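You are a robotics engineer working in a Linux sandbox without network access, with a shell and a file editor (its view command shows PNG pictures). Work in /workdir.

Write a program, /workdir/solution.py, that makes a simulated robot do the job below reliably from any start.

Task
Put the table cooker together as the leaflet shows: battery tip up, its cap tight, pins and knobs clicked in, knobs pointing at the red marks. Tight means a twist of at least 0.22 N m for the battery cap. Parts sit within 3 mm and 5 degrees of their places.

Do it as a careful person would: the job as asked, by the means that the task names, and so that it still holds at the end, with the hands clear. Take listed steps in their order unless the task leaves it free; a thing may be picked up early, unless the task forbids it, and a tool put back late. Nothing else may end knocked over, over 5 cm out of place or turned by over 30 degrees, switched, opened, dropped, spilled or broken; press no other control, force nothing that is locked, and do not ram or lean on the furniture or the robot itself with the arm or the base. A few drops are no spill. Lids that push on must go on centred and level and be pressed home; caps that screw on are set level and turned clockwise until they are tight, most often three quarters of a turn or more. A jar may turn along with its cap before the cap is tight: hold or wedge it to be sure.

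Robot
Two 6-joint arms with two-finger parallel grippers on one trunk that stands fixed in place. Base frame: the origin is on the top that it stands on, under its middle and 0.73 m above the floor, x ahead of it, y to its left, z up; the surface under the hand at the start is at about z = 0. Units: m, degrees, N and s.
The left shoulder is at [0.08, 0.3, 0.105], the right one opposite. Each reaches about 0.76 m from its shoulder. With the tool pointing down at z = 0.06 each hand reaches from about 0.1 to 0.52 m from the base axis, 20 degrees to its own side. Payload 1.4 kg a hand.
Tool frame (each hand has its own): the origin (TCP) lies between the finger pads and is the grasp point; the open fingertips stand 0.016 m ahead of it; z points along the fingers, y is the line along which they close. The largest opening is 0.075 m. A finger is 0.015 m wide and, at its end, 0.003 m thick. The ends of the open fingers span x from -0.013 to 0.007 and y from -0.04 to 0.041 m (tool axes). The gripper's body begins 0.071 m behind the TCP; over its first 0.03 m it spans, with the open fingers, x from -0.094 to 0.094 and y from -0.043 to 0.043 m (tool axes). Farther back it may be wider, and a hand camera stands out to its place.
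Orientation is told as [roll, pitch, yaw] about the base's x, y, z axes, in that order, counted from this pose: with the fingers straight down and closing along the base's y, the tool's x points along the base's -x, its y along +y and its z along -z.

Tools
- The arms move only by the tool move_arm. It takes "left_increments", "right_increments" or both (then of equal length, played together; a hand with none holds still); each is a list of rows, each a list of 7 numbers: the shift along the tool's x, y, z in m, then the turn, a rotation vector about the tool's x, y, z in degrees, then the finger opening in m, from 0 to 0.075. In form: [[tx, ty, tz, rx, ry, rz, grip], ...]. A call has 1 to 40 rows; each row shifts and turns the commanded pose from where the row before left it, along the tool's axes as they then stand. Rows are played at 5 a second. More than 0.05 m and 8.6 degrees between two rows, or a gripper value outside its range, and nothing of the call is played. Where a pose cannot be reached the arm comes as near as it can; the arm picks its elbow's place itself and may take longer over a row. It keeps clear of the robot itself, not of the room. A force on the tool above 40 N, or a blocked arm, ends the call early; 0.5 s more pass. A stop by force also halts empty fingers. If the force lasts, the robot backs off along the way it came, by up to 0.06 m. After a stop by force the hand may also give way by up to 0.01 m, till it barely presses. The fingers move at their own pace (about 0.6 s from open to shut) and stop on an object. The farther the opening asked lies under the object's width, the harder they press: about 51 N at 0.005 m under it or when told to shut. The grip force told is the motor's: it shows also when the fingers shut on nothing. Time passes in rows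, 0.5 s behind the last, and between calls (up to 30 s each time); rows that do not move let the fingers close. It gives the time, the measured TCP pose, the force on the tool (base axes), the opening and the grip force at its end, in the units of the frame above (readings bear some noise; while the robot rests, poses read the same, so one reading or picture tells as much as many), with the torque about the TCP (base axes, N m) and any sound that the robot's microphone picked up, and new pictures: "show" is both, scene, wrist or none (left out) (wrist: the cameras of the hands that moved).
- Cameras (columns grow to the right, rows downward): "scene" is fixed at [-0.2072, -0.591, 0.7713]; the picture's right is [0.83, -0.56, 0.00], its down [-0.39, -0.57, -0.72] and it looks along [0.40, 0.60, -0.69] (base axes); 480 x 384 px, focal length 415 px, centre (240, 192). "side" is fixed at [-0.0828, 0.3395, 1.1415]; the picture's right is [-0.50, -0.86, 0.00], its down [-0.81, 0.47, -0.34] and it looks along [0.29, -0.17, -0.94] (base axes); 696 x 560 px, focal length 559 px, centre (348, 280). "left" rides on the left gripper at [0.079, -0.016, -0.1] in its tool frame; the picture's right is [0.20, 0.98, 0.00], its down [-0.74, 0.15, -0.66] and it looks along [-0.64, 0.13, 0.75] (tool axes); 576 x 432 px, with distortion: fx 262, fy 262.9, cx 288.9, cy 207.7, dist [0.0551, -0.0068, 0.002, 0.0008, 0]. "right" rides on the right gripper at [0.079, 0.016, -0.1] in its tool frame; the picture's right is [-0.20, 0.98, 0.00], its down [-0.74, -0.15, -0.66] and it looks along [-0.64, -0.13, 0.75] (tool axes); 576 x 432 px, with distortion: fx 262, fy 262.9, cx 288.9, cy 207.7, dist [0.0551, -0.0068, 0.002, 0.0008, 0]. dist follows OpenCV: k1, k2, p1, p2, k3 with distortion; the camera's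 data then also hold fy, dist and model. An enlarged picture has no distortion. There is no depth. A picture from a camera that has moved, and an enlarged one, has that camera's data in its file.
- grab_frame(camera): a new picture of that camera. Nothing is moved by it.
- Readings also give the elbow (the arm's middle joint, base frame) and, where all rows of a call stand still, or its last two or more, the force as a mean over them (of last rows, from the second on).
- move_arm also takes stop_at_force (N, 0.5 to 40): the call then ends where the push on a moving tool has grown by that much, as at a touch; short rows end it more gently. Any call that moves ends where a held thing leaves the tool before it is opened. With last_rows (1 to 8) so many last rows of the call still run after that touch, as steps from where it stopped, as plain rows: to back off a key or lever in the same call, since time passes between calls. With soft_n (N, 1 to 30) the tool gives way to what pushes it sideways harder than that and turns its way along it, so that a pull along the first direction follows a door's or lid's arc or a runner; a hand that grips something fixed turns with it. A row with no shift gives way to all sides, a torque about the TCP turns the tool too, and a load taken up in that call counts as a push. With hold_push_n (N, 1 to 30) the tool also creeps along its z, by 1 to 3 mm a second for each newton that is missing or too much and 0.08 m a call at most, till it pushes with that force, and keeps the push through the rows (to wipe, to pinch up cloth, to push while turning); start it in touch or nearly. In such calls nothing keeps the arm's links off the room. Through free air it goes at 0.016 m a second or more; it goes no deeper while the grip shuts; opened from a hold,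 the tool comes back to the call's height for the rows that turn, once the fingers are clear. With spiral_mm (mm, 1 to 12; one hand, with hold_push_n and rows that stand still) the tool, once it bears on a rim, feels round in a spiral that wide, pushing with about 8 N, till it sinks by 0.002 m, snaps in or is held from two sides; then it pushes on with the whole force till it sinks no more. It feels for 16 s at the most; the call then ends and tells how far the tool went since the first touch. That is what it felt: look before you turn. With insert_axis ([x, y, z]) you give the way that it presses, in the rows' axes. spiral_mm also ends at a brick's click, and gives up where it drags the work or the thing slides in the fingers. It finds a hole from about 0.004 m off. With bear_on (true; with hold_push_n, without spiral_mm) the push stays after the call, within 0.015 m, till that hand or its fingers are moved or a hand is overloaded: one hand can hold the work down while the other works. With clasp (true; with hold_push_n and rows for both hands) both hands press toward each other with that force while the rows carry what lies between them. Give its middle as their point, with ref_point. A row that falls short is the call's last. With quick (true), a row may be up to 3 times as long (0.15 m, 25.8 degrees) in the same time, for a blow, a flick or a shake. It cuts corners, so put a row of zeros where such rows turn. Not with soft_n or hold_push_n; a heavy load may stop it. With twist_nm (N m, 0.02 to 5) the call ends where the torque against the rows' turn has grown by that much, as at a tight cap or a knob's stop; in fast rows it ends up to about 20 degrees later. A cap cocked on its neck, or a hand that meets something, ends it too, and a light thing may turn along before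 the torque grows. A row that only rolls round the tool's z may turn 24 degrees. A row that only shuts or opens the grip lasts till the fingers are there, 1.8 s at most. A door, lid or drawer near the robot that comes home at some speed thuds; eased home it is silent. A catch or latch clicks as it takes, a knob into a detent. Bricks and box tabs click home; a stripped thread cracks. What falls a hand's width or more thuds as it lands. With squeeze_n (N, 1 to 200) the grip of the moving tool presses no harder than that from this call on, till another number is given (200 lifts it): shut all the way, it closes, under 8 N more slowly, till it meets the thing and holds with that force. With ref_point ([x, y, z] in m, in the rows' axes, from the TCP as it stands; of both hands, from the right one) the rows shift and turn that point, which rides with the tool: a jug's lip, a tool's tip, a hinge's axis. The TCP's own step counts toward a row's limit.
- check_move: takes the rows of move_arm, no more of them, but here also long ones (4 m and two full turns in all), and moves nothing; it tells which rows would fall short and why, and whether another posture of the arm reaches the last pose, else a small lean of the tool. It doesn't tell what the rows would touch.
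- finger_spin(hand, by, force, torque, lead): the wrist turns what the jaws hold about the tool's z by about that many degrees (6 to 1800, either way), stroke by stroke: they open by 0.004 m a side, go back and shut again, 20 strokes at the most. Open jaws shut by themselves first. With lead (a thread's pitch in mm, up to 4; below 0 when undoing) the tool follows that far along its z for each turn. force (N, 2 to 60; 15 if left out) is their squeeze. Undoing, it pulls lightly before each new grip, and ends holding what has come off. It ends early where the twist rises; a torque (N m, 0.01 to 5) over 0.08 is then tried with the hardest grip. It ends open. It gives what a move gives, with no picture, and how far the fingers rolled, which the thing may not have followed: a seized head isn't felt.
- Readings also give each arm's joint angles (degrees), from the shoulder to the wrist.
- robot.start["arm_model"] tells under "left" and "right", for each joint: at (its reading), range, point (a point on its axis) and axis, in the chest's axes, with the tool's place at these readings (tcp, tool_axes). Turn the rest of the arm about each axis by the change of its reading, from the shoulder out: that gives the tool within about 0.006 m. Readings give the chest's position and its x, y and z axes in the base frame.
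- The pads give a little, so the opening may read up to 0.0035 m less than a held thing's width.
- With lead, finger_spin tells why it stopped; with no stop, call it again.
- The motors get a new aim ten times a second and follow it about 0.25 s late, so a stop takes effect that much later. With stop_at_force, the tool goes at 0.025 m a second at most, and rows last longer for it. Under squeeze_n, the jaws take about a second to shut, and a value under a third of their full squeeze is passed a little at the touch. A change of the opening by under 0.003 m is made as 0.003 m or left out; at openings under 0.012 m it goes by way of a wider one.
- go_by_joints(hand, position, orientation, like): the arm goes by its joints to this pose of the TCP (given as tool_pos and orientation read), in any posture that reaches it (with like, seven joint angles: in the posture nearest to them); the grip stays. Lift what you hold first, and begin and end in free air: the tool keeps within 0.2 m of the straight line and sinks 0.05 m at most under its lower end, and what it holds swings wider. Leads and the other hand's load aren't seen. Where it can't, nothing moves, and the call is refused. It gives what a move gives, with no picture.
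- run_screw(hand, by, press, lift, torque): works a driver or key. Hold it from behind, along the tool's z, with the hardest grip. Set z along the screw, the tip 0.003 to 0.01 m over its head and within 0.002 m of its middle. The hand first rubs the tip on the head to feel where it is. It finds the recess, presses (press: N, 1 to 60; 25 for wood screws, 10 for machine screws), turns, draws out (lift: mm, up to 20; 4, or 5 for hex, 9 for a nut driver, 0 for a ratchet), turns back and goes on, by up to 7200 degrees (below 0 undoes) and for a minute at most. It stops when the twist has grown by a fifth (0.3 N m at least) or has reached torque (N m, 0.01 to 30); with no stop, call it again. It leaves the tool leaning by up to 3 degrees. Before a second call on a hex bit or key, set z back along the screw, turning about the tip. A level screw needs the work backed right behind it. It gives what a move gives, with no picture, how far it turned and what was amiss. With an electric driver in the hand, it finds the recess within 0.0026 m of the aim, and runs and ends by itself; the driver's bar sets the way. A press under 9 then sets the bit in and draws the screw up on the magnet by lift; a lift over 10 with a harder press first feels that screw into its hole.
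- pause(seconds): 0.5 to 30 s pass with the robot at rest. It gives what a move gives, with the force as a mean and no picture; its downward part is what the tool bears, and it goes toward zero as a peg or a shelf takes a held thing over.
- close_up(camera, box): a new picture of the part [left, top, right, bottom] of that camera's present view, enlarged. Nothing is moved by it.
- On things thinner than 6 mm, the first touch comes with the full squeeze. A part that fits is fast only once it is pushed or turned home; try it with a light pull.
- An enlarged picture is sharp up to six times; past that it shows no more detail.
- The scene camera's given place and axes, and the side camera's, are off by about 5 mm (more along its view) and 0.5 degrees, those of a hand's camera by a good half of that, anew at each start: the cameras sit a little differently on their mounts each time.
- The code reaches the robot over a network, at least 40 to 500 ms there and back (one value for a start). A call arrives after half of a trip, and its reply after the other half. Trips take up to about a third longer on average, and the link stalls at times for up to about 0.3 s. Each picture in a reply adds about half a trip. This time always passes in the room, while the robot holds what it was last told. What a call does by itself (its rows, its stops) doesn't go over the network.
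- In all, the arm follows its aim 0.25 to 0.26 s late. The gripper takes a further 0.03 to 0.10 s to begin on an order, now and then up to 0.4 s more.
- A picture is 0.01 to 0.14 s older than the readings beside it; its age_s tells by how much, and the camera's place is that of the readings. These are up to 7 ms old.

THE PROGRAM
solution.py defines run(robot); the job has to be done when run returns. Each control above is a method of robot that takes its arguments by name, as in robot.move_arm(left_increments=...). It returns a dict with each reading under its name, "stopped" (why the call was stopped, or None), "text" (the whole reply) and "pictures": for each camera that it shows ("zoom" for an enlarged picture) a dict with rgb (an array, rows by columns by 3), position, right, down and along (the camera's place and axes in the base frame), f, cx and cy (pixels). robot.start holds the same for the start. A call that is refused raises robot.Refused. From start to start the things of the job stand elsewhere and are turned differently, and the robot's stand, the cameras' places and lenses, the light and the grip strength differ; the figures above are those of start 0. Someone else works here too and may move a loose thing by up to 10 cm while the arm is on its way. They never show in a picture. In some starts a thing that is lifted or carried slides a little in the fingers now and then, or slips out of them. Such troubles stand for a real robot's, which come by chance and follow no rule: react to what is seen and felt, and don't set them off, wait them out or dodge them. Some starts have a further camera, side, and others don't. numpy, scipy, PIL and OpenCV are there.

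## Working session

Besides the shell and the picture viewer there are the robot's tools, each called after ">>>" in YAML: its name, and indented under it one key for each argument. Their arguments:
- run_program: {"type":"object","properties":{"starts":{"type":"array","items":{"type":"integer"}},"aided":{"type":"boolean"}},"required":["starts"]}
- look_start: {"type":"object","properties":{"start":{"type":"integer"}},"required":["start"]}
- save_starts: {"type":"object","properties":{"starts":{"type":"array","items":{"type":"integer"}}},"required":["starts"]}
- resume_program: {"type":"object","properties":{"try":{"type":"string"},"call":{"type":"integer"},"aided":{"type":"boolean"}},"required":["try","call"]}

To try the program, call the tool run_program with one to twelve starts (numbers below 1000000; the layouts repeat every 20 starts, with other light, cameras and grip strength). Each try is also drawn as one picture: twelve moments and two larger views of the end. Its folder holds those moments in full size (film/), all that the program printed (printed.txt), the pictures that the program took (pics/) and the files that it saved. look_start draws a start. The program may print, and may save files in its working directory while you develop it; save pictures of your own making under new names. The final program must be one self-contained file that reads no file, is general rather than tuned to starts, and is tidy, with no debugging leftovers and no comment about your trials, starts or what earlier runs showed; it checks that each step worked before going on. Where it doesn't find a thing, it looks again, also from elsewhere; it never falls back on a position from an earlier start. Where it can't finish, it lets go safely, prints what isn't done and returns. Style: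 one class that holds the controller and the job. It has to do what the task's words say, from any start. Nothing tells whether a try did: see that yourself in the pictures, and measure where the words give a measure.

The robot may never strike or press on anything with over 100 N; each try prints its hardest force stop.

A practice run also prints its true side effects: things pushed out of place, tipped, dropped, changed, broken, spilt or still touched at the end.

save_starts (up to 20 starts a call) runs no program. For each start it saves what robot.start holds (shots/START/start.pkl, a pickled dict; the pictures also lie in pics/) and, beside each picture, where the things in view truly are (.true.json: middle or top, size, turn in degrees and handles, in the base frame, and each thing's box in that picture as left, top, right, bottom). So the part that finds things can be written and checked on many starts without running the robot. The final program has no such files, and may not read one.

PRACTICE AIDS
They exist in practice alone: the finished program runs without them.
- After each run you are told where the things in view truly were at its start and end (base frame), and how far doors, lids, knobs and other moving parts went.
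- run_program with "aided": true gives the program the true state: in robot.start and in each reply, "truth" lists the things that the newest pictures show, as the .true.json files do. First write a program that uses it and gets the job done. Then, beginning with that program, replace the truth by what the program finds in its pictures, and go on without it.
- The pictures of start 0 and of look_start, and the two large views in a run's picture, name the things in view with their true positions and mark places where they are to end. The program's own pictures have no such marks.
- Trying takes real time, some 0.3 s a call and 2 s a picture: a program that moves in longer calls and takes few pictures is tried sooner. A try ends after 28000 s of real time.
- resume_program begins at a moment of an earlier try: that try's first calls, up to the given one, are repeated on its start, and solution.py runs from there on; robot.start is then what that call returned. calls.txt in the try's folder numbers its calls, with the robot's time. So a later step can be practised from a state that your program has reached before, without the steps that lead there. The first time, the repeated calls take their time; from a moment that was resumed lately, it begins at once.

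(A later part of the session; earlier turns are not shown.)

>>> run_program:
  starts: [120,122,124,125,127,128,129,133,135,136,137,139]

```text
start 120: the program ran to its end; ended at 2088 s after 1001 calls; force stops 0; side effects: none; picture: runs/024_start120/film.png
truly, at the start (base frame, m): table cooker middle [0.268, 0.17, 0.044], turned -87.0 degrees; drip pan middle [0.201, -0.1, 0.009], turned -94.0 degrees; burner head middle [-0.035, 0.418, 0.01], turned 75.0 degrees; inner flame crown middle [0.168, -0.331, 0.011], turned -174.0 degrees; brass flame ring middle [0.281, 0.522, 0.006], turned 103.0 degrees; flame ring cover middle [0.459, 0.523, 0.006], turned 173.0 degrees; crown cover middle [-0.067, -0.226, 0.007], turned 153.0 degrees; wind guard middle [0.411, -0.06, 0.011], turned -89.0 degrees; pot rest middle [0.378, 0.418, 0.032], turned -82.0 degrees; pot rest middle [0.341, 0.413, 0.032], turned -82.0 degrees; pot rest middle [0.303, 0.407, 0.032], turned -82.0 degrees; pot rest middle [0.265, 0.402, 0.032], turned -82.0 degrees; battery middle [0.405, -0.284, 0.031], turned -100.0 degrees; knob collar middle [0.261, -0.238, 0.004], turned -21.0 degrees; knob collar middle [0.461, -0.214, 0.004], turned -124.0 degrees; spark plug middle [0.102, 0.552, 0.006], turned -106.0 degrees
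truly, at the end (base frame, m): table cooker middle [0.268, 0.17, 0.044], turned -87.0 degrees; drip pan middle [0.254, 0.211, 0.065], turned -174.0 degrees; burner head middle [0.254, 0.212, 0.071], turned 38.0 degrees; inner flame crown middle [0.255, 0.212, 0.088], turned 81.0 degrees; brass flame ring middle [0.254, 0.212, 0.083], turned 116.0 degrees; flame ring cover middle [0.254, 0.212, 0.09], turned -164.0 degrees; crown cover middle [0.255, 0.212, 0.1], turned -133.0 degrees; wind guard middle [0.252, 0.211, 0.069], turned 3.0 degrees; pot rest middle [0.219, 0.173, 0.092], turned 48.0 degrees; pot rest middle [0.214, 0.245, 0.092], turned -42.0 degrees; pot rest middle [0.287, 0.249, 0.092], turned -132.0 degrees; pot rest middle [0.29, 0.177, 0.092], turned 138.0 degrees; battery middle [0.329, 0.079, 0.044], turned -47.0 degrees; knob collar middle [0.2, 0.071, 0.06], turned -57.0 degrees; knob collar middle [0.258, 0.075, 0.06], turned -71.0 degrees; spark plug middle [0.23, 0.184, 0.08], turned -163.0 degrees
not done: [] real 3791

start 122: the program ran to its end; ended at 2028 s after 955 calls; force stops 0; side effects: none; picture: runs/024_start122/film.png
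truly, at the start (base frame, m): table cooker middle [0.336, 0.315, 0.044], turned -90.0 degrees; drip pan middle [0.153, 0.065, 0.009], turned 91.0 degrees; burner head middle [0.164, 0.585, 0.01], turned -53.0 degrees; inner flame crown middle [0.178, -0.212, 0.011], turned 147.0 degrees; brass flame ring middle [0.302, 0.687, 0.006], turned 112.0 degrees; flame ring cover middle [0.433, 0.644, 0.006], turned 99.0 degrees; crown cover middle [0.58, -0.164, 0.007], turned -138.0 degrees; wind guard middle [0.559, 0.062, 0.011], turned 165.0 degrees; pot rest middle [0.464, 0.515, 0.032], turned -90.0 degrees; pot rest middle [0.426, 0.516, 0.032], turned -90.0 degrees; pot rest middle [0.388, 0.516, 0.032], turned -90.0 degrees; pot rest middle [0.35, 0.516, 0.032], turned -90.0 degrees; battery middle [0.474, -0.078, 0.031], turned 123.0 degrees; knob collar middle [0.414, 0.059, 0.004], turned 110.0 degrees; knob collar middle [0.141, -0.128, 0.004], turned 126.0 degrees; spark plug middle [0.361, 0.623, 0.006], turned -12.0 degrees
truly, at the end (base frame, m): table cooker middle [0.336, 0.315, 0.044], turned -90.0 degrees; drip pan middle [0.324, 0.357, 0.065], turned -97.0 degrees; burner head middle [0.325, 0.357, 0.071], turned 47.0 degrees; inner flame crown middle [0.325, 0.357, 0.088], turned -123.0 degrees; brass flame ring middle [0.325, 0.358, 0.083], turned 52.0 degrees; flame ring cover middle [0.325, 0.358, 0.09], turned 158.0 degrees; crown cover middle [0.326, 0.357, 0.1], turned -139.0 degrees; wind guard middle [0.324, 0.357, 0.069], turned 179.0 degrees; pot rest middle [0.288, 0.321, 0.092], turned 45.0 degrees; pot rest middle [0.289, 0.394, 0.092], turned -46.0 degrees; pot rest middle [0.359, 0.321, 0.092], turned 134.0 degrees; pot rest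 middle [0.361, 0.393, 0.092], turned -136.0 degrees; battery middle [0.39, 0.219, 0.044], turned 172.0 degrees; knob collar middle [0.262, 0.22, 0.06], turned 80.0 degrees; knob collar middle [0.32, 0.22, 0.06], turned -25.0 degrees; spark plug middle [0.299, 0.331, 0.08], turned 149.0 degrees
not done: [] real 3655

start 124: the program ran to its end; ended at 2612 s after 1102 calls; force stops 0; side effects: ck case is still touched; ck cell is still touched; picture: runs/024_start124/film.png
truly, at the start (base frame, m): table cooker middle [0.371, 0.319, 0.044], turned -93.0 degrees; drip pan middle [0.291, 0.08, 0.009], turned -89.0 degrees; burner head middle [0.188, 0.549, 0.01], turned -144.0 degrees; inner flame crown middle [0.168, 0.068, 0.011], turned 135.0 degrees; brass flame ring middle [0.22, 0.694, 0.006], turned 3.0 degrees; flame ring cover middle [0.399, 0.698, 0.006], turned -49.0 degrees; crown cover middle [0.323, -0.15, 0.007], turned 73.0 degrees; wind guard middle [0.479, 0.075, 0.011], turned -99.0 degrees; pot rest middle [0.468, 0.522, 0.032], turned -99.0 degrees; pot rest middle [0.431, 0.528, 0.032], turned -99.0 degrees; pot rest middle [0.393, 0.534, 0.032], turned -99.0 degrees; pot rest middle [0.356, 0.54, 0.032], turned -99.0 degrees; battery middle [0.431, -0.116, 0.031], turned -107.0 degrees; knob collar middle [0.583, -0.109, 0.004], turned -144.0 degrees; knob collar middle [0.124, -0.077, 0.004], turned -158.0 degrees; spark plug middle [0.462, 0.622, 0.006], turned 37.0 degrees
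truly, at the end (base frame, m): table cooker middle [0.371, 0.319, 0.044], turned -93.0 degrees; drip pan middle [0.362, 0.361, 0.065], turned -90.0 degrees; burner head middle [0.363, 0.362, 0.071], turned 123.0 degrees; inner flame crown middle [0.363, 0.362, 0.088], turned -57.0 degrees; brass flame ring middle [0.363, 0.362, 0.083], turned -69.0 degrees; flame ring cover middle [0.364, 0.362, 0.09], turned -99.0 degrees; crown cover middle [0.363, 0.362, 0.1], turned 23.0 degrees; wind guard middle [0.362, 0.36, 0.069], turned -1.0 degrees; pot rest middle [0.399, 0.395, 0.092], turned -136.0 degrees; pot rest middle [0.397, 0.323, 0.092], turned 135.0 degrees; pot rest middle [0.326, 0.396, 0.092], turned -45.0 degrees; pot rest middle [0.325, 0.324, 0.092], turned 44.0 degrees; battery middle [0.422, 0.222, 0.056], turned 141.0 degrees; knob collar middle [0.583, -0.109, 0.004], turned -144.0 degrees; knob collar middle [0.124, -0.077, 0.004], turned -158.0 degrees; spark plug middle [0.335, 0.337, 0.08], turned 144.0 degrees
"/workdir/dev/dev_run.py", line 64, in call
    if time.time()-s.t0>s.limit: raise Quit('real time limit')
                                 ^^^^^^^^^^^^^^^^^^^^^^^^^^^^^
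dev_run.Quit: real time limit

not done: [13, 14, 15, 16, 17, 18] real 5426

start 125: the program ran to its end; ended at 2810 s after 1156 calls; force stops 0; side effects: none; picture: runs/024_start125/film.png
truly, at the start (base frame, m): table cooker middle [0.376, 0.13, 0.044], turned -93.0 degrees; drip pan middle [0.281, -0.106, 0.009], turned -89.0 degrees; burner head middle [0.165, 0.408, 0.01], turned 95.0 degrees; inner flame crown middle [0.039, -0.112, 0.011], turned 16.0 degrees; brass flame ring middle [0.33, 0.454, 0.006], turned 125.0 degrees; flame ring cover middle [0.453, 0.432, 0.006], turned -112.0 degrees; crown cover middle [0.627, -0.256, 0.007], turned -34.0 degrees; wind guard middle [0.464, -0.141, 0.011], turned 4.0 degrees; pot rest middle [0.453, 0.329, 0.032], turned -90.0 degrees; pot rest middle [0.415, 0.329, 0.032], turned -90.0 degrees; pot rest middle [0.377, 0.329, 0.032], turned -90.0 degrees; pot rest middle [0.339, 0.329, 0.032], turned -90.0 degrees; battery middle [0.568, -0.265, 0.031], turned -9.0 degrees; knob collar middle [0.151, -0.294, 0.004], turned -68.0 degrees; knob collar middle [0.197, 0.027, 0.004], turned 0.0 degrees; spark plug middle [0.452, 0.426, 0.008], turned -59.0 degrees
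truly, at the end (base frame, m): table cooker middle [0.376, 0.13, 0.044], turned -93.0 degrees; drip pan middle [0.367, 0.173, 0.065], turned -161.0 degrees; burner head middle [0.367, 0.173, 0.071], turned -18.0 degrees; inner flame crown middle [0.367, 0.173, 0.088], turned 102.0 degrees; brass flame ring middle [0.367, 0.173, 0.083], turned 133.0 degrees; flame ring cover middle [0.366, 0.173, 0.09], turned 147.0 degrees; crown cover middle [0.368, 0.173, 0.1], turned -9.0 degrees; wind guard middle [0.365, 0.173, 0.069], turned -2.0 degrees; pot rest middle [0.328, 0.138, 0.092], turned 43.0 degrees; pot rest middle [0.402, 0.208, 0.092], turned -137.0 degrees; pot rest middle [0.33, 0.211, 0.092], turned -47.0 degrees; battery middle [0.428, 0.032, 0.044], turned 59.0 degrees; knob collar middle [0.3, 0.038, 0.06], turned 113.0 degrees; knob collar middle [0.357, 0.035, 0.06], turned 98.0 degrees; spark plug middle [0.34, 0.147, 0.08], turned 152.0 degrees; flame sensor middle [0.342, 0.199, 0.081], turned -163.0 degrees
not done: [] real 4581

start 127: the program ran to its end; ended at 2394 s after 1002 calls; force stops 0; side effects: none; picture: runs/024_start127/film.png
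truly, at the start (base frame, m): table cooker middle [0.319, 0.16, 0.044], turned -91.0 degrees; drip pan middle [0.267, -0.079, 0.009], turned -89.0 degrees; burner head middle [0.314, 0.46, 0.01], turned 78.0 degrees; inner flame crown middle [0.129, -0.096, 0.011], turned 148.0 degrees; brass flame ring middle [0.404, 0.442, 0.006], turned -174.0 degrees; flame ring cover middle [0.182, 0.55, 0.006], turned -97.0 degrees; crown cover middle [0.426, -0.192, 0.007], turned 8.0 degrees; wind guard middle [0.542, -0.095, 0.011], turned -79.0 degrees; pot rest middle [0.432, 0.354, 0.032], turned -93.0 degrees; pot rest middle [0.394, 0.356, 0.032], turned -93.0 degrees; pot rest middle [0.356, 0.357, 0.032], turned -93.0 degrees; pot rest middle [0.318, 0.359, 0.032], turned -93.0 degrees; battery middle [0.426, -0.303, 0.031], turned -58.0 degrees; knob collar middle [0.203, -0.234, 0.004], turned -4.0 degrees; knob collar middle [0.274, -0.346, 0.004], turned -14.0 degrees; spark plug middle [0.425, 0.52, 0.006], turned 103.0 degrees
truly, at the end (base frame, m): table cooker middle [0.319, 0.16, 0.044], turned -91.0 degrees; drip pan middle [0.309, 0.204, 0.065], turned -51.0 degrees; burner head middle [0.31, 0.203, 0.071], turned 76.0 degrees; inner flame crown middle [0.31, 0.202, 0.088], turned -62.0 degrees; brass flame ring middle [0.31, 0.202, 0.083], turned 175.0 degrees; flame ring cover middle [0.31, 0.201, 0.09], turned 33.0 degrees; crown cover middle [0.31, 0.202, 0.1], turned 147.0 degrees; wind guard middle [0.308, 0.205, 0.069], turned -1.0 degrees; pot rest middle [0.272, 0.169, 0.092], turned 44.0 degrees; pot rest middle [0.273, 0.242, 0.092], turned -46.0 degrees; pot rest middle [0.345, 0.24, 0.092], turned -136.0 degrees; pot rest middle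 [0.343, 0.168, 0.092], turned 134.0 degrees; battery middle [0.372, 0.064, 0.044], turned 51.0 degrees; knob collar middle [0.244, 0.067, 0.06], turned -3.0 degrees; knob collar middle [0.302, 0.066, 0.06], turned 85.0 degrees; spark plug middle [0.283, 0.177, 0.08], turned -174.0 degrees
not done: [] real 4414

start 128: the program ran to its end; ended at 2845 s after 1097 calls; force stops 0; side effects: none; picture: runs/024_start128/film.png
truly, at the start (base frame, m): table cooker middle [0.348, 0.117, 0.044], turned -87.0 degrees; drip pan middle [0.196, -0.142, 0.009], turned -90.0 degrees; burner head middle [0.206, 0.374, 0.01], turned 74.0 degrees; inner flame crown middle [0.482, -0.293, 0.011], turned -118.0 degrees; brass flame ring middle [0.326, 0.468, 0.006], turned -73.0 degrees; flame ring cover middle [0.461, 0.459, 0.006], turned -118.0 degrees; crown cover middle [0.539, -0.254, 0.007], turned -125.0 degrees; wind guard middle [0.554, -0.131, 0.011], turned 11.0 degrees; pot rest middle [0.48, 0.326, 0.032], turned -96.0 degrees; pot rest middle [0.443, 0.33, 0.032], turned -96.0 degrees; pot rest middle [0.405, 0.334, 0.032], turned -96.0 degrees; pot rest middle [0.367, 0.339, 0.032], turned -96.0 degrees; battery middle [0.461, -0.365, 0.031], turned 112.0 degrees; knob collar middle [0.231, -0.322, 0.004], turned -26.0 degrees; knob collar middle [0.369, -0.392, 0.004], turned -153.0 degrees; spark plug middle [0.374, 0.503, 0.006], turned -72.0 degrees
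truly, at the end (base frame, m): table cooker middle [0.348, 0.117, 0.044], turned -87.0 degrees; drip pan middle [0.335, 0.159, 0.065], turned -158.0 degrees; burner head middle [0.335, 0.159, 0.071], turned -14.0 degrees; inner flame crown middle [0.335, 0.159, 0.088], turned -66.0 degrees; brass flame ring middle [0.335, 0.158, 0.083], turned -150.0 degrees; flame ring cover middle [0.335, 0.158, 0.09], turned -135.0 degrees; crown cover middle [0.335, 0.159, 0.1], turned -72.0 degrees; wind guard middle [0.554, -0.131, 0.011], turned 11.0 degrees; pot rest middle [0.48, 0.326, 0.032], turned -96.0 degrees; pot rest middle [0.443, 0.33, 0.032], turned -96.0 degrees; pot rest middle [0.405, 0.334, 0.032], turned -96.0 degrees; pot rest middle [0.367, 0.339, 0.032], turned -96.0 degrees; battery middle [0.461, -0.365, 0.031], turned 112.0 degrees; knob collar middle [0.231, -0.322, 0.004], turned -26.0 degrees; knob collar middle [0.369, -0.392, 0.004], turned -153.0 degrees; spark plug middle [0.31, 0.131, 0.08], turned -157.0 degrees
"/workdir/dev/dev_run.py", line 64, in call
    if time.time()-s.t0>s.limit: raise Quit('real time limit')
                                 ^^^^^^^^^^^^^^^^^^^^^^^^^^^^^
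dev_run.Quit: real time limit

not done: [8, 9, 10, 11, 12, 13, 14, 15, 16, 17, 18] real 5401

start 129: the program ran to its end; ended at 2792 s after 822 calls; force stops 0; side effects: ck spark is still touched; picture: runs/024_start129/film.png
truly, at the start (base frame, m): table cooker middle [0.314, 0.135, 0.044], turned -92.0 degrees; drip pan middle [0.246, -0.122, 0.009], turned 172.0 degrees; burner head middle [0.175, 0.35, 0.01], turned 33.0 degrees; inner flame crown middle [0.083, -0.166, 0.011], turned 103.0 degrees; brass flame ring middle [0.353, 0.494, 0.006], turned 179.0 degrees; flame ring cover middle [0.494, 0.497, 0.006], turned -171.0 degrees; crown cover middle [0.115, -0.404, 0.007], turned -143.0 degrees; wind guard middle [0.546, -0.138, 0.011], turned 164.0 degrees; pot rest middle [0.462, 0.379, 0.032], turned -82.0 degrees; pot rest middle [0.425, 0.374, 0.032], turned -82.0 degrees; pot rest middle [0.387, 0.369, 0.032], turned -82.0 degrees; pot rest middle [0.349, 0.363, 0.032], turned -82.0 degrees; battery middle [0.345, -0.323, 0.031], turned 69.0 degrees; knob collar middle [0.554, -0.379, 0.004], turned -100.0 degrees; knob collar middle [0.224, -0.377, 0.004], turned -35.0 degrees; spark plug middle [0.482, 0.028, 0.006], turned 75.0 degrees
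truly, at the end (base frame, m): table cooker middle [0.387, -0.082, 0.044], turned -89.0 degrees; drip pan middle [0.376, -0.04, 0.065], turned 164.0 degrees; burner head middle [0.175, 0.35, 0.01], turned 33.0 degrees; inner flame crown middle [0.083, -0.166, 0.011], turned 103.0 degrees; brass flame ring middle [0.353, 0.494, 0.006], turned 179.0 degrees; flame ring cover middle [0.494, 0.497, 0.006], turned -171.0 degrees; crown cover middle [0.115, -0.404, 0.007], turned -143.0 degrees; wind guard middle [0.556, -0.143, 0.011], turned 167.0 degrees; pot rest middle [0.462, 0.379, 0.032], turned -82.0 degrees; pot rest middle [0.425, 0.374, 0.032], turned -82.0 degrees; pot rest middle [0.387, 0.369, 0.032], turned -82.0 degrees; pot rest middle [0.349, 0.363, 0.032], turned -82.0 degrees; battery middle [0.345, -0.323, 0.031], turned 69.0 degrees; knob collar middle [0.554, -0.379, 0.004], turned -100.0 degrees; knob collar middle [0.224, -0.377, 0.004], turned -35.0 degrees; spark plug middle [0.214, -0.117, 0.548], turned 159.0 degrees
the white pin could not be fitted: there is no place to put the white pin down
the burner head could not be fitted: there is no place to put the white pin down
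the flame ring could not be fitted: there is no place to put the white pin down
the crown could not be fitted: there is no place to put the white pin down
the ring cover could not be fitted: there is no place to put the white pin down
"/workdir/dev/dev_run.py", line 64, in call
    if time.time()-s.t0>s.limit: raise Quit('real time limit')
                                 ^^^^^^^^^^^^^^^^^^^^^^^^^^^^^
dev_run.Quit: real time limit

not done: [2, 3, 4, 5, 6, 7, 8, 9, 10, 11, 12, 13, 14, 15, 16, 17, 18] real 5415

start 133: the program ran to its end; ended at 2523 s after 1061 calls; force stops 0; side effects: none; picture: runs/024_start133/film.png
truly, at the start (base frame, m): table cooker middle [0.366, 0.319, 0.044], turned -86.0 degrees; drip pan middle [0.296, 0.076, 0.009], turned -91.0 degrees; burner head middle [0.147, 0.479, 0.01], turned 52.0 degrees; inner flame crown middle [0.277, -0.052, 0.011], turned 115.0 degrees; brass flame ring middle [0.383, 0.651, 0.006], turned 112.0 degrees; flame ring cover middle [0.521, 0.691, 0.006], turned -26.0 degrees; crown cover middle [0.442, -0.068, 0.007], turned -53.0 degrees; wind guard middle [0.514, 0.064, 0.011], turned -99.0 degrees; pot rest middle [0.457, 0.568, 0.032], turned -81.0 degrees; pot rest middle [0.419, 0.563, 0.032], turned -81.0 degrees; pot rest middle [0.382, 0.557, 0.032], turned -81.0 degrees; pot rest middle [0.344, 0.551, 0.032], turned -81.0 degrees; battery middle [0.541, -0.186, 0.031], turned -124.0 degrees; knob collar middle [0.258, -0.177, 0.004], turned -98.0 degrees; knob collar middle [0.349, -0.07, 0.004], turned 70.0 degrees; spark plug middle [0.208, 0.641, 0.006], turned -119.0 degrees
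truly, at the end (base frame, m): table cooker middle [0.366, 0.319, 0.044], turned -86.0 degrees; drip pan middle [0.353, 0.36, 0.065], turned -37.0 degrees; burner head middle [0.353, 0.36, 0.071], turned 56.0 degrees; inner flame crown middle [0.353, 0.36, 0.088], turned 98.0 degrees; brass flame ring middle [0.354, 0.36, 0.083], turned 115.0 degrees; flame ring cover middle [0.354, 0.36, 0.09], turned -32.0 degrees; crown cover middle [0.354, 0.361, 0.1], turned 131.0 degrees; wind guard middle [0.354, 0.361, 0.069], turned 4.0 degrees; pot rest middle [0.321, 0.322, 0.092], turned 49.0 degrees; pot rest middle [0.316, 0.394, 0.092], turned -41.0 degrees; pot rest middle [0.393, 0.328, 0.092], turned 139.0 degrees; pot rest middle [0.387, 0.399, 0.092], turned -131.0 degrees; battery middle [0.427, 0.227, 0.044], turned 60.0 degrees; knob collar middle [0.358, 0.223, 0.06], turned 96.0 degrees; knob collar middle [0.3, 0.219, 0.06], turned 122.0 degrees; spark plug middle [0.329, 0.332, 0.08], turned 156.0 degrees
not done: [] real 4613

start 135: the program ran to its end; ended at 2983 s after 948 calls; force stops 0; side effects: ck spark is still touched; picture: runs/024_start135/film.png
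truly, at the start (base frame, m): table cooker middle [0.346, 0.136, 0.044], turned -91.0 degrees; drip pan middle [0.205, -0.121, 0.009], turned -70.0 degrees; burner head middle [0.505, 0.509, 0.01], turned -140.0 degrees; inner flame crown middle [0.512, -0.259, 0.011], turned 124.0 degrees; brass flame ring middle [0.348, 0.425, 0.006], turned -90.0 degrees; flame ring cover middle [0.378, 0.507, 0.006], turned 63.0 degrees; crown cover middle [0.459, -0.279, 0.007], turned 40.0 degrees; wind guard middle [0.527, -0.127, 0.011], turned -91.0 degrees; pot rest middle [0.393, 0.343, 0.032], turned -92.0 degrees; pot rest middle [0.355, 0.344, 0.032], turned -92.0 degrees; pot rest middle [0.317, 0.346, 0.032], turned -92.0 degrees; pot rest middle [0.279, 0.347, 0.032], turned -92.0 degrees; battery middle [0.486, -0.363, 0.031], turned -147.0 degrees; knob collar middle [0.159, -0.264, 0.004], turned -168.0 degrees; knob collar middle [0.255, -0.387, 0.004], turned -83.0 degrees; spark plug middle [0.232, 0.533, 0.006], turned 0.0 degrees
truly, at the end (base frame, m): table cooker middle [0.346, 0.136, 0.044], turned -91.0 degrees; drip pan middle [0.336, 0.179, 0.065], turned -121.0 degrees; burner head middle [0.505, 0.509, 0.01], turned -140.0 degrees; inner flame crown middle [0.512, -0.259, 0.011], turned 124.0 degrees; brass flame ring middle [0.348, 0.425, 0.006], turned -90.0 degrees; flame ring cover middle [0.378, 0.507, 0.006], turned 63.0 degrees; crown cover middle [0.459, -0.279, 0.007], turned 40.0 degrees; wind guard middle [0.527, -0.127, 0.011], turned -91.0 degrees; pot rest middle [0.393, 0.343, 0.032], turned -92.0 degrees; pot rest middle [0.355, 0.344, 0.032], turned -92.0 degrees; pot rest middle [0.317, 0.346, 0.032], turned -92.0 degrees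; pot rest middle [0.279, 0.347, 0.032], turned -92.0 degrees; battery middle [0.486, -0.363, 0.031], turned -147.0 degrees; knob collar middle [0.159, -0.264, 0.004], turned -168.0 degrees; knob collar middle [0.255, -0.387, 0.004], turned -83.0 degrees; spark plug middle [0.362, 0.028, 0.087], turned -177.0 degrees
"/workdir/dev/dev_run.py", line 64, in call
    if time.time()-s.t0>s.limit: raise Quit('real time limit')
                                 ^^^^^^^^^^^^^^^^^^^^^^^^^^^^^
dev_run.Quit: real time limit

not done: [2, 3, 4, 5, 6, 7, 8, 9, 10, 11, 12, 13, 14, 15, 16, 17, 18] real 5402

start 136: the program ran to its end; ended at 2623 s after 1087 calls; force stops 0; side effects: none; picture: runs/024_start136/film.png
truly, at the start (base frame, m): table cooker middle [0.372, 0.34, 0.044], turned -89.0 degrees; drip pan middle [0.277, 0.102, 0.009], turned -89.0 degrees; burner head middle [0.078, 0.534, 0.01], turned 108.0 degrees; inner flame crown middle [0.655, 0.03, 0.011], turned 76.0 degrees; brass flame ring middle [0.355, 0.698, 0.006], turned -171.0 degrees; flame ring cover middle [0.47, 0.651, 0.006], turned -168.0 degrees; crown cover middle [0.568, -0.145, 0.007], turned -11.0 degrees; wind guard middle [0.491, 0.076, 0.011], turned -103.0 degrees; pot rest middle [0.445, 0.549, 0.032], turned -85.0 degrees; pot rest middle [0.407, 0.546, 0.032], turned -85.0 degrees; pot rest middle [0.369, 0.543, 0.032], turned -85.0 degrees; pot rest middle [0.331, 0.54, 0.032], turned -85.0 degrees; battery middle [0.378, -0.114, 0.031], turned 168.0 degrees; knob collar middle [0.116, -0.012, 0.004], turned -51.0 degrees; knob collar middle [0.028, -0.118, 0.004], turned 86.0 degrees; spark plug middle [0.197, 0.496, 0.006], turned -33.0 degrees
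truly, at the end (base frame, m): table cooker middle [0.372, 0.339, 0.044], turned -89.0 degrees; drip pan middle [0.36, 0.382, 0.065], turned -104.0 degrees; burner head middle [0.361, 0.381, 0.071], turned 118.0 degrees; inner flame crown middle [0.36, 0.381, 0.088], turned 107.0 degrees; brass flame ring middle [0.361, 0.382, 0.083], turned 150.0 degrees; flame ring cover middle [0.361, 0.382, 0.09], turned 161.0 degrees; crown cover middle [0.36, 0.381, 0.1], turned 179.0 degrees; wind guard middle [0.359, 0.381, 0.069], turned -179.0 degrees; pot rest middle [0.396, 0.346, 0.092], turned 136.0 degrees; pot rest middle [0.323, 0.344, 0.092], turned 46.0 degrees; pot rest middle [0.395, 0.417, 0.092], turned -134.0 degrees; pot rest middle [0.323, 0.416, 0.092], turned -44.0 degrees; battery middle [0.428, 0.245, 0.044], turned -134.0 degrees; knob collar middle [0.116, -0.012, 0.004], turned -51.0 degrees; knob collar middle [0.028, -0.118, 0.004], turned 86.0 degrees; spark plug middle [0.335, 0.355, 0.08], turned 151.0 degrees
"/workdir/dev/dev_run.py", line 64, in call
    if time.time()-s.t0>s.limit: raise Quit('real time limit')
                                 ^^^^^^^^^^^^^^^^^^^^^^^^^^^^^
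dev_run.Quit: real time limit

not done: [14, 15, 16, 17, 18] real 5401

start 137: the program ran to its end; ended at 3584 s after 1585 calls; force stops 0; side effects: ck flame is still touched; picture: runs/024_start137/film.png
truly, at the start (base frame, m): table cooker middle [0.299, 0.323, 0.044], turned -83.0 degrees; drip pan middle [0.229, 0.074, 0.009], turned 1.0 degrees; burner head middle [0.113, 0.419, 0.01], turned 3.0 degrees; inner flame crown middle [0.46, 0.172, 0.011], turned 153.0 degrees; brass flame ring middle [0.281, 0.686, 0.006], turned -103.0 degrees; flame ring cover middle [0.485, 0.699, 0.006], turned 50.0 degrees; crown cover middle [0.384, -0.069, 0.007], turned -21.0 degrees; wind guard middle [0.56, 0.047, 0.011], turned -172.0 degrees; pot rest middle [0.458, 0.536, 0.032], turned -100.0 degrees; pot rest middle [0.42, 0.542, 0.032], turned -100.0 degrees; pot rest middle [0.383, 0.548, 0.032], turned -100.0 degrees; pot rest middle [0.346, 0.554, 0.032], turned -100.0 degrees; battery middle [0.512, -0.16, 0.031], turned 58.0 degrees; knob collar middle [0.534, -0.083, 0.004], turned -156.0 degrees; knob collar middle [0.146, -0.07, 0.004], turned 94.0 degrees; spark plug middle [0.474, 0.263, 0.006], turned 169.0 degrees
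truly, at the end (base frame, m): table cooker middle [0.302, 0.325, 0.044], turned -84.0 degrees; drip pan middle [0.287, 0.366, 0.065], turned 27.0 degrees; burner head middle [0.113, 0.419, 0.01], turned 3.0 degrees; inner flame crown middle [0.46, 0.172, 0.011], turned 153.0 degrees; brass flame ring middle [0.283, 0.367, 0.12], turned 82.0 degrees; flame ring cover middle [0.485, 0.699, 0.006], turned 50.0 degrees; crown cover middle [0.384, -0.069, 0.007], turned -21.0 degrees; wind guard middle [0.56, 0.047, 0.011], turned -172.0 degrees; pot rest middle [0.458, 0.536, 0.032], turned -100.0 degrees; pot rest middle [0.42, 0.542, 0.032], turned -100.0 degrees; pot rest middle [0.383, 0.548, 0.032], turned -100.0 degrees; pot rest middle [0.346, 0.554, 0.032], turned -100.0 degrees; battery middle [0.512, -0.16, 0.031], turned 58.0 degrees; knob collar middle [0.534, -0.083, 0.004], turned -156.0 degrees; knob collar middle [0.146, -0.07, 0.004], turned 94.0 degrees; spark plug middle [0.263, 0.337, 0.08], turned -113.0 degrees
the burner head could not be fitted: the left arm cannot get to the burner head
"/workdir/dev/dev_run.py", line 64, in call
    if time.time()-s.t0>s.limit: raise Quit('real time limit')
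                                 ^^^^^^^^^^^^^^^^^^^^^^^^^^^^^
dev_run.Quit: real time limit

not done: [3, 4, 5, 6, 7, 8, 9, 10, 11, 12, 13, 14, 15, 16, 17, 18] real 5400

start 139: the program ran to its end; ended at 12 s after 4 calls; force stops 0; side effects: none; picture: runs/024_start139/film.png
truly, at the start (base frame, m): table cooker middle [0.28, 0.162, 0.044], turned -90.0 degrees; drip pan middle [0.253, -0.081, 0.009], turned -92.0 degrees; burner head middle [0.296, 0.464, 0.01], turned 45.0 degrees; inner flame crown middle [0.124, -0.149, 0.011], turned -46.0 degrees; brass flame ring middle [0.186, 0.435, 0.006], turned 131.0 degrees; flame ring cover middle [0.192, 0.533, 0.006], turned -75.0 degrees; crown cover middle [0.561, -0.294, 0.007], turned -30.0 degrees; wind guard middle [0.592, -0.116, 0.011], turned 82.0 degrees; pot rest middle [0.468, 0.356, 0.032], turned -95.0 degrees; pot rest middle [0.43, 0.36, 0.032], turned -95.0 degrees; pot rest middle [0.392, 0.363, 0.032], turned -95.0 degrees; pot rest middle [0.354, 0.367, 0.032], turned -95.0 degrees; battery middle [0.374, -0.138, 0.031], turned 21.0 degrees; knob collar middle [0.477, -0.309, 0.004], turned 133.0 degrees; knob collar middle [0.345, -0.328, 0.004], turned 150.0 degrees; spark plug middle [0.438, 0.489, 0.006], turned 26.0 degrees
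truly, at the end (base frame, m): table cooker middle [0.28, 0.162, 0.044], turned -90.0 degrees; drip pan middle [0.253, -0.081, 0.009], turned -92.0 degrees; burner head middle [0.296, 0.464, 0.01], turned 45.0 degrees; inner flame crown middle [0.124, -0.149, 0.011], turned -46.0 degrees; brass flame ring middle [0.186, 0.435, 0.006], turned 131.0 degrees; flame ring cover middle [0.192, 0.533, 0.006], turned -75.0 degrees; crown cover middle [0.561, -0.294, 0.007], turned -30.0 degrees; wind guard middle [0.592, -0.116, 0.011], turned 82.0 degrees; pot rest middle [0.468, 0.356, 0.032], turned -95.0 degrees; pot rest middle [0.43, 0.36, 0.032], turned -95.0 degrees; pot rest middle [0.392, 0.363, 0.032], turned -95.0 degrees; pot rest middle [0.354, 0.367, 0.032], turned -95.0 degrees; battery middle [0.374, -0.138, 0.031], turned 21.0 degrees; knob collar middle [0.477, -0.309, 0.004], turned 133.0 degrees; knob collar middle [0.345, -0.328, 0.004], turned 150.0 degrees; spark plug middle [0.438, 0.489, 0.006], turned 26.0 degrees
    return bound(*args, **kwds)
ValueError: attempt to get argmax of an empty sequence

not done: [0, 1, 2, 3, 4, 5, 6, 7, 8, 9, 10, 11, 12, 13, 14, 15, 16, 17, 18] real 13
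```

```bash
cd /workdir; ls runs | tail -15; wc -l dev/src/*.py dev/job.py
```

```text
023_start79
023_start80
023_start81
024_start120
024_start122
024_start124
024_start125
024_start127
024_start128
024_start129
024_start133
024_start135
024_start136
024_start137
024_start139
   164 dev/src/1_base.py
   208 dev/src/2_solids.py
   348 dev/src/3_shapes.py
   153 dev/src/4_vision.py
   156 dev/src/5_colour.py
   378 dev/src/6_class.py
   187 dev/src/7_survey.py
   266 dev/src/8_search.py
   226 dev/src/9a_plan.py
   428 dev/src/9b_handle.py
  2514 dev/job.py
  5028 total
```

```bash
cd /workdir; tail -30 runs/024*start139/log.txt; tail -30 runs/024*start139/printed.txt; cat dev/lg.py
```

```text
   4 Traceback (most recent call last):
  File "/workdir/dev/dev_run.py", line 80, in run
    if not cfg.get('from'): j.prepare();j.survey();j.checkpoint('survey')
                            ~~~~~~~~~^^
  File "/workdir/dev/job.py", line 1593, in prepare
    self.calibrate(arm)
    ~~~~~~~~~~~~~~^^^^^
  File "/workdir/dev/job.py", line 1494, in calibrate
    visited.append(q[np.argmax(np.minimum(novelty, 1.6) * np.minimum(shown, .85) ** 2)])
                     ~~~~~~~~~^^^^^^^^^^^^^^^^^^^^^^^^^^^^^^^^^^^^^^^^^^^^^^^^^^^^^^^^
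    return _wrapfunc(a, 'argmax', axis=axis, out=out, **kwds)
    return bound(*args, **kwds)
ValueError: attempt to get argmax of an empty sequence

    return bound(*args, **kwds)
ValueError: attempt to get argmax of an empty sequence

not done: [0, 1, 2, 3, 4, 5, 6, 7, 8, 9, 10, 11, 12, 13, 14, 15, 16, 17, 18] real 13
import sys,glob,re
"""lg.py RUN [first last] [-v]: compact log"""
d=glob.glob(f'/workdir/runs/{sys.argv[1]}')[0];A=[a for a in sys.argv[2:] if a[0]!='-'];a,b=[int(x) for x in A]+[0,9999][len(A):];v='-v' in sys.argv
last=''
for l in open(d+'/log.txt'):
    m=re.match(r'\s*(\d+) \s*(.*)',l)
    if not m or not a<=int(m[1])<=b: continue
    t=re.sub(r' +',' ',m[2]).replace('[ ','[');t=re.sub(r' cpu [\d.]+$','',t)
    if re.match("EXTRA {'(taken|stops so|head pan, tilt': .[-0-9., ]*.})|TEXT",t): continue
    t=t.replace('hand out of reach, approached as far as the arm can','OOR');t=re.sub(r'stopped in row.*limit at|\(the readings.*','',t)
    if v:
        if re.match('FOUND|> sight|EASE|CAL|CHECK|> (adv|pick|put|feed|insert|check|press|feel|set_d)|< (adv|put|fit_p|feed)',t): continue
        t=re.sub(r' sag .*','',t)
    else:
        if not re.match('PLAN|SEATED|STROKE|TRIAL|! |STOPPED|TEXT|EXTRA|< pick False|< feel|> search|< sight_part None',t): continue
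        if t.startswith('!') and t.split(':',1)[1]==last: continue
        if t.startswith('!'): last=t.split(':',1)[1]
        else: last=''
        if t.startswith('STROKE'): t='S'+t.split()[1][0]+t.split()[3]
        if 'torque grew' in t: continue
        t=t.replace('; the commanded pose is now the measured one','').replace('final=True','F').replace('final=False','f').replace('PLAN ','PLAN')
        if t.startswith('SEATED'):
            e=[float(x) for x in re.findall(r'-?[\d.]+',t[t.index('['):])];sc=float(re.search(r'score ([\d.]+)',t)[1])
            if sc>.6 and max(map(abs,e[:3]))<2.5 and max(map(abs,e[3:]))<2.5: t='ok'
        t=re.sub(r' \[.*-> .*','',t) if t.startswith('PLAN') else re.sub(r'SEATED \D+(v\d+) score',r'chk \1',t).replace('RuntimeError','')
    print(m[1],t[:200].replace('PLAN','*').replace("EXTRA {'heard': ",'{'),end='\n' if v else ' | ')
print()
```

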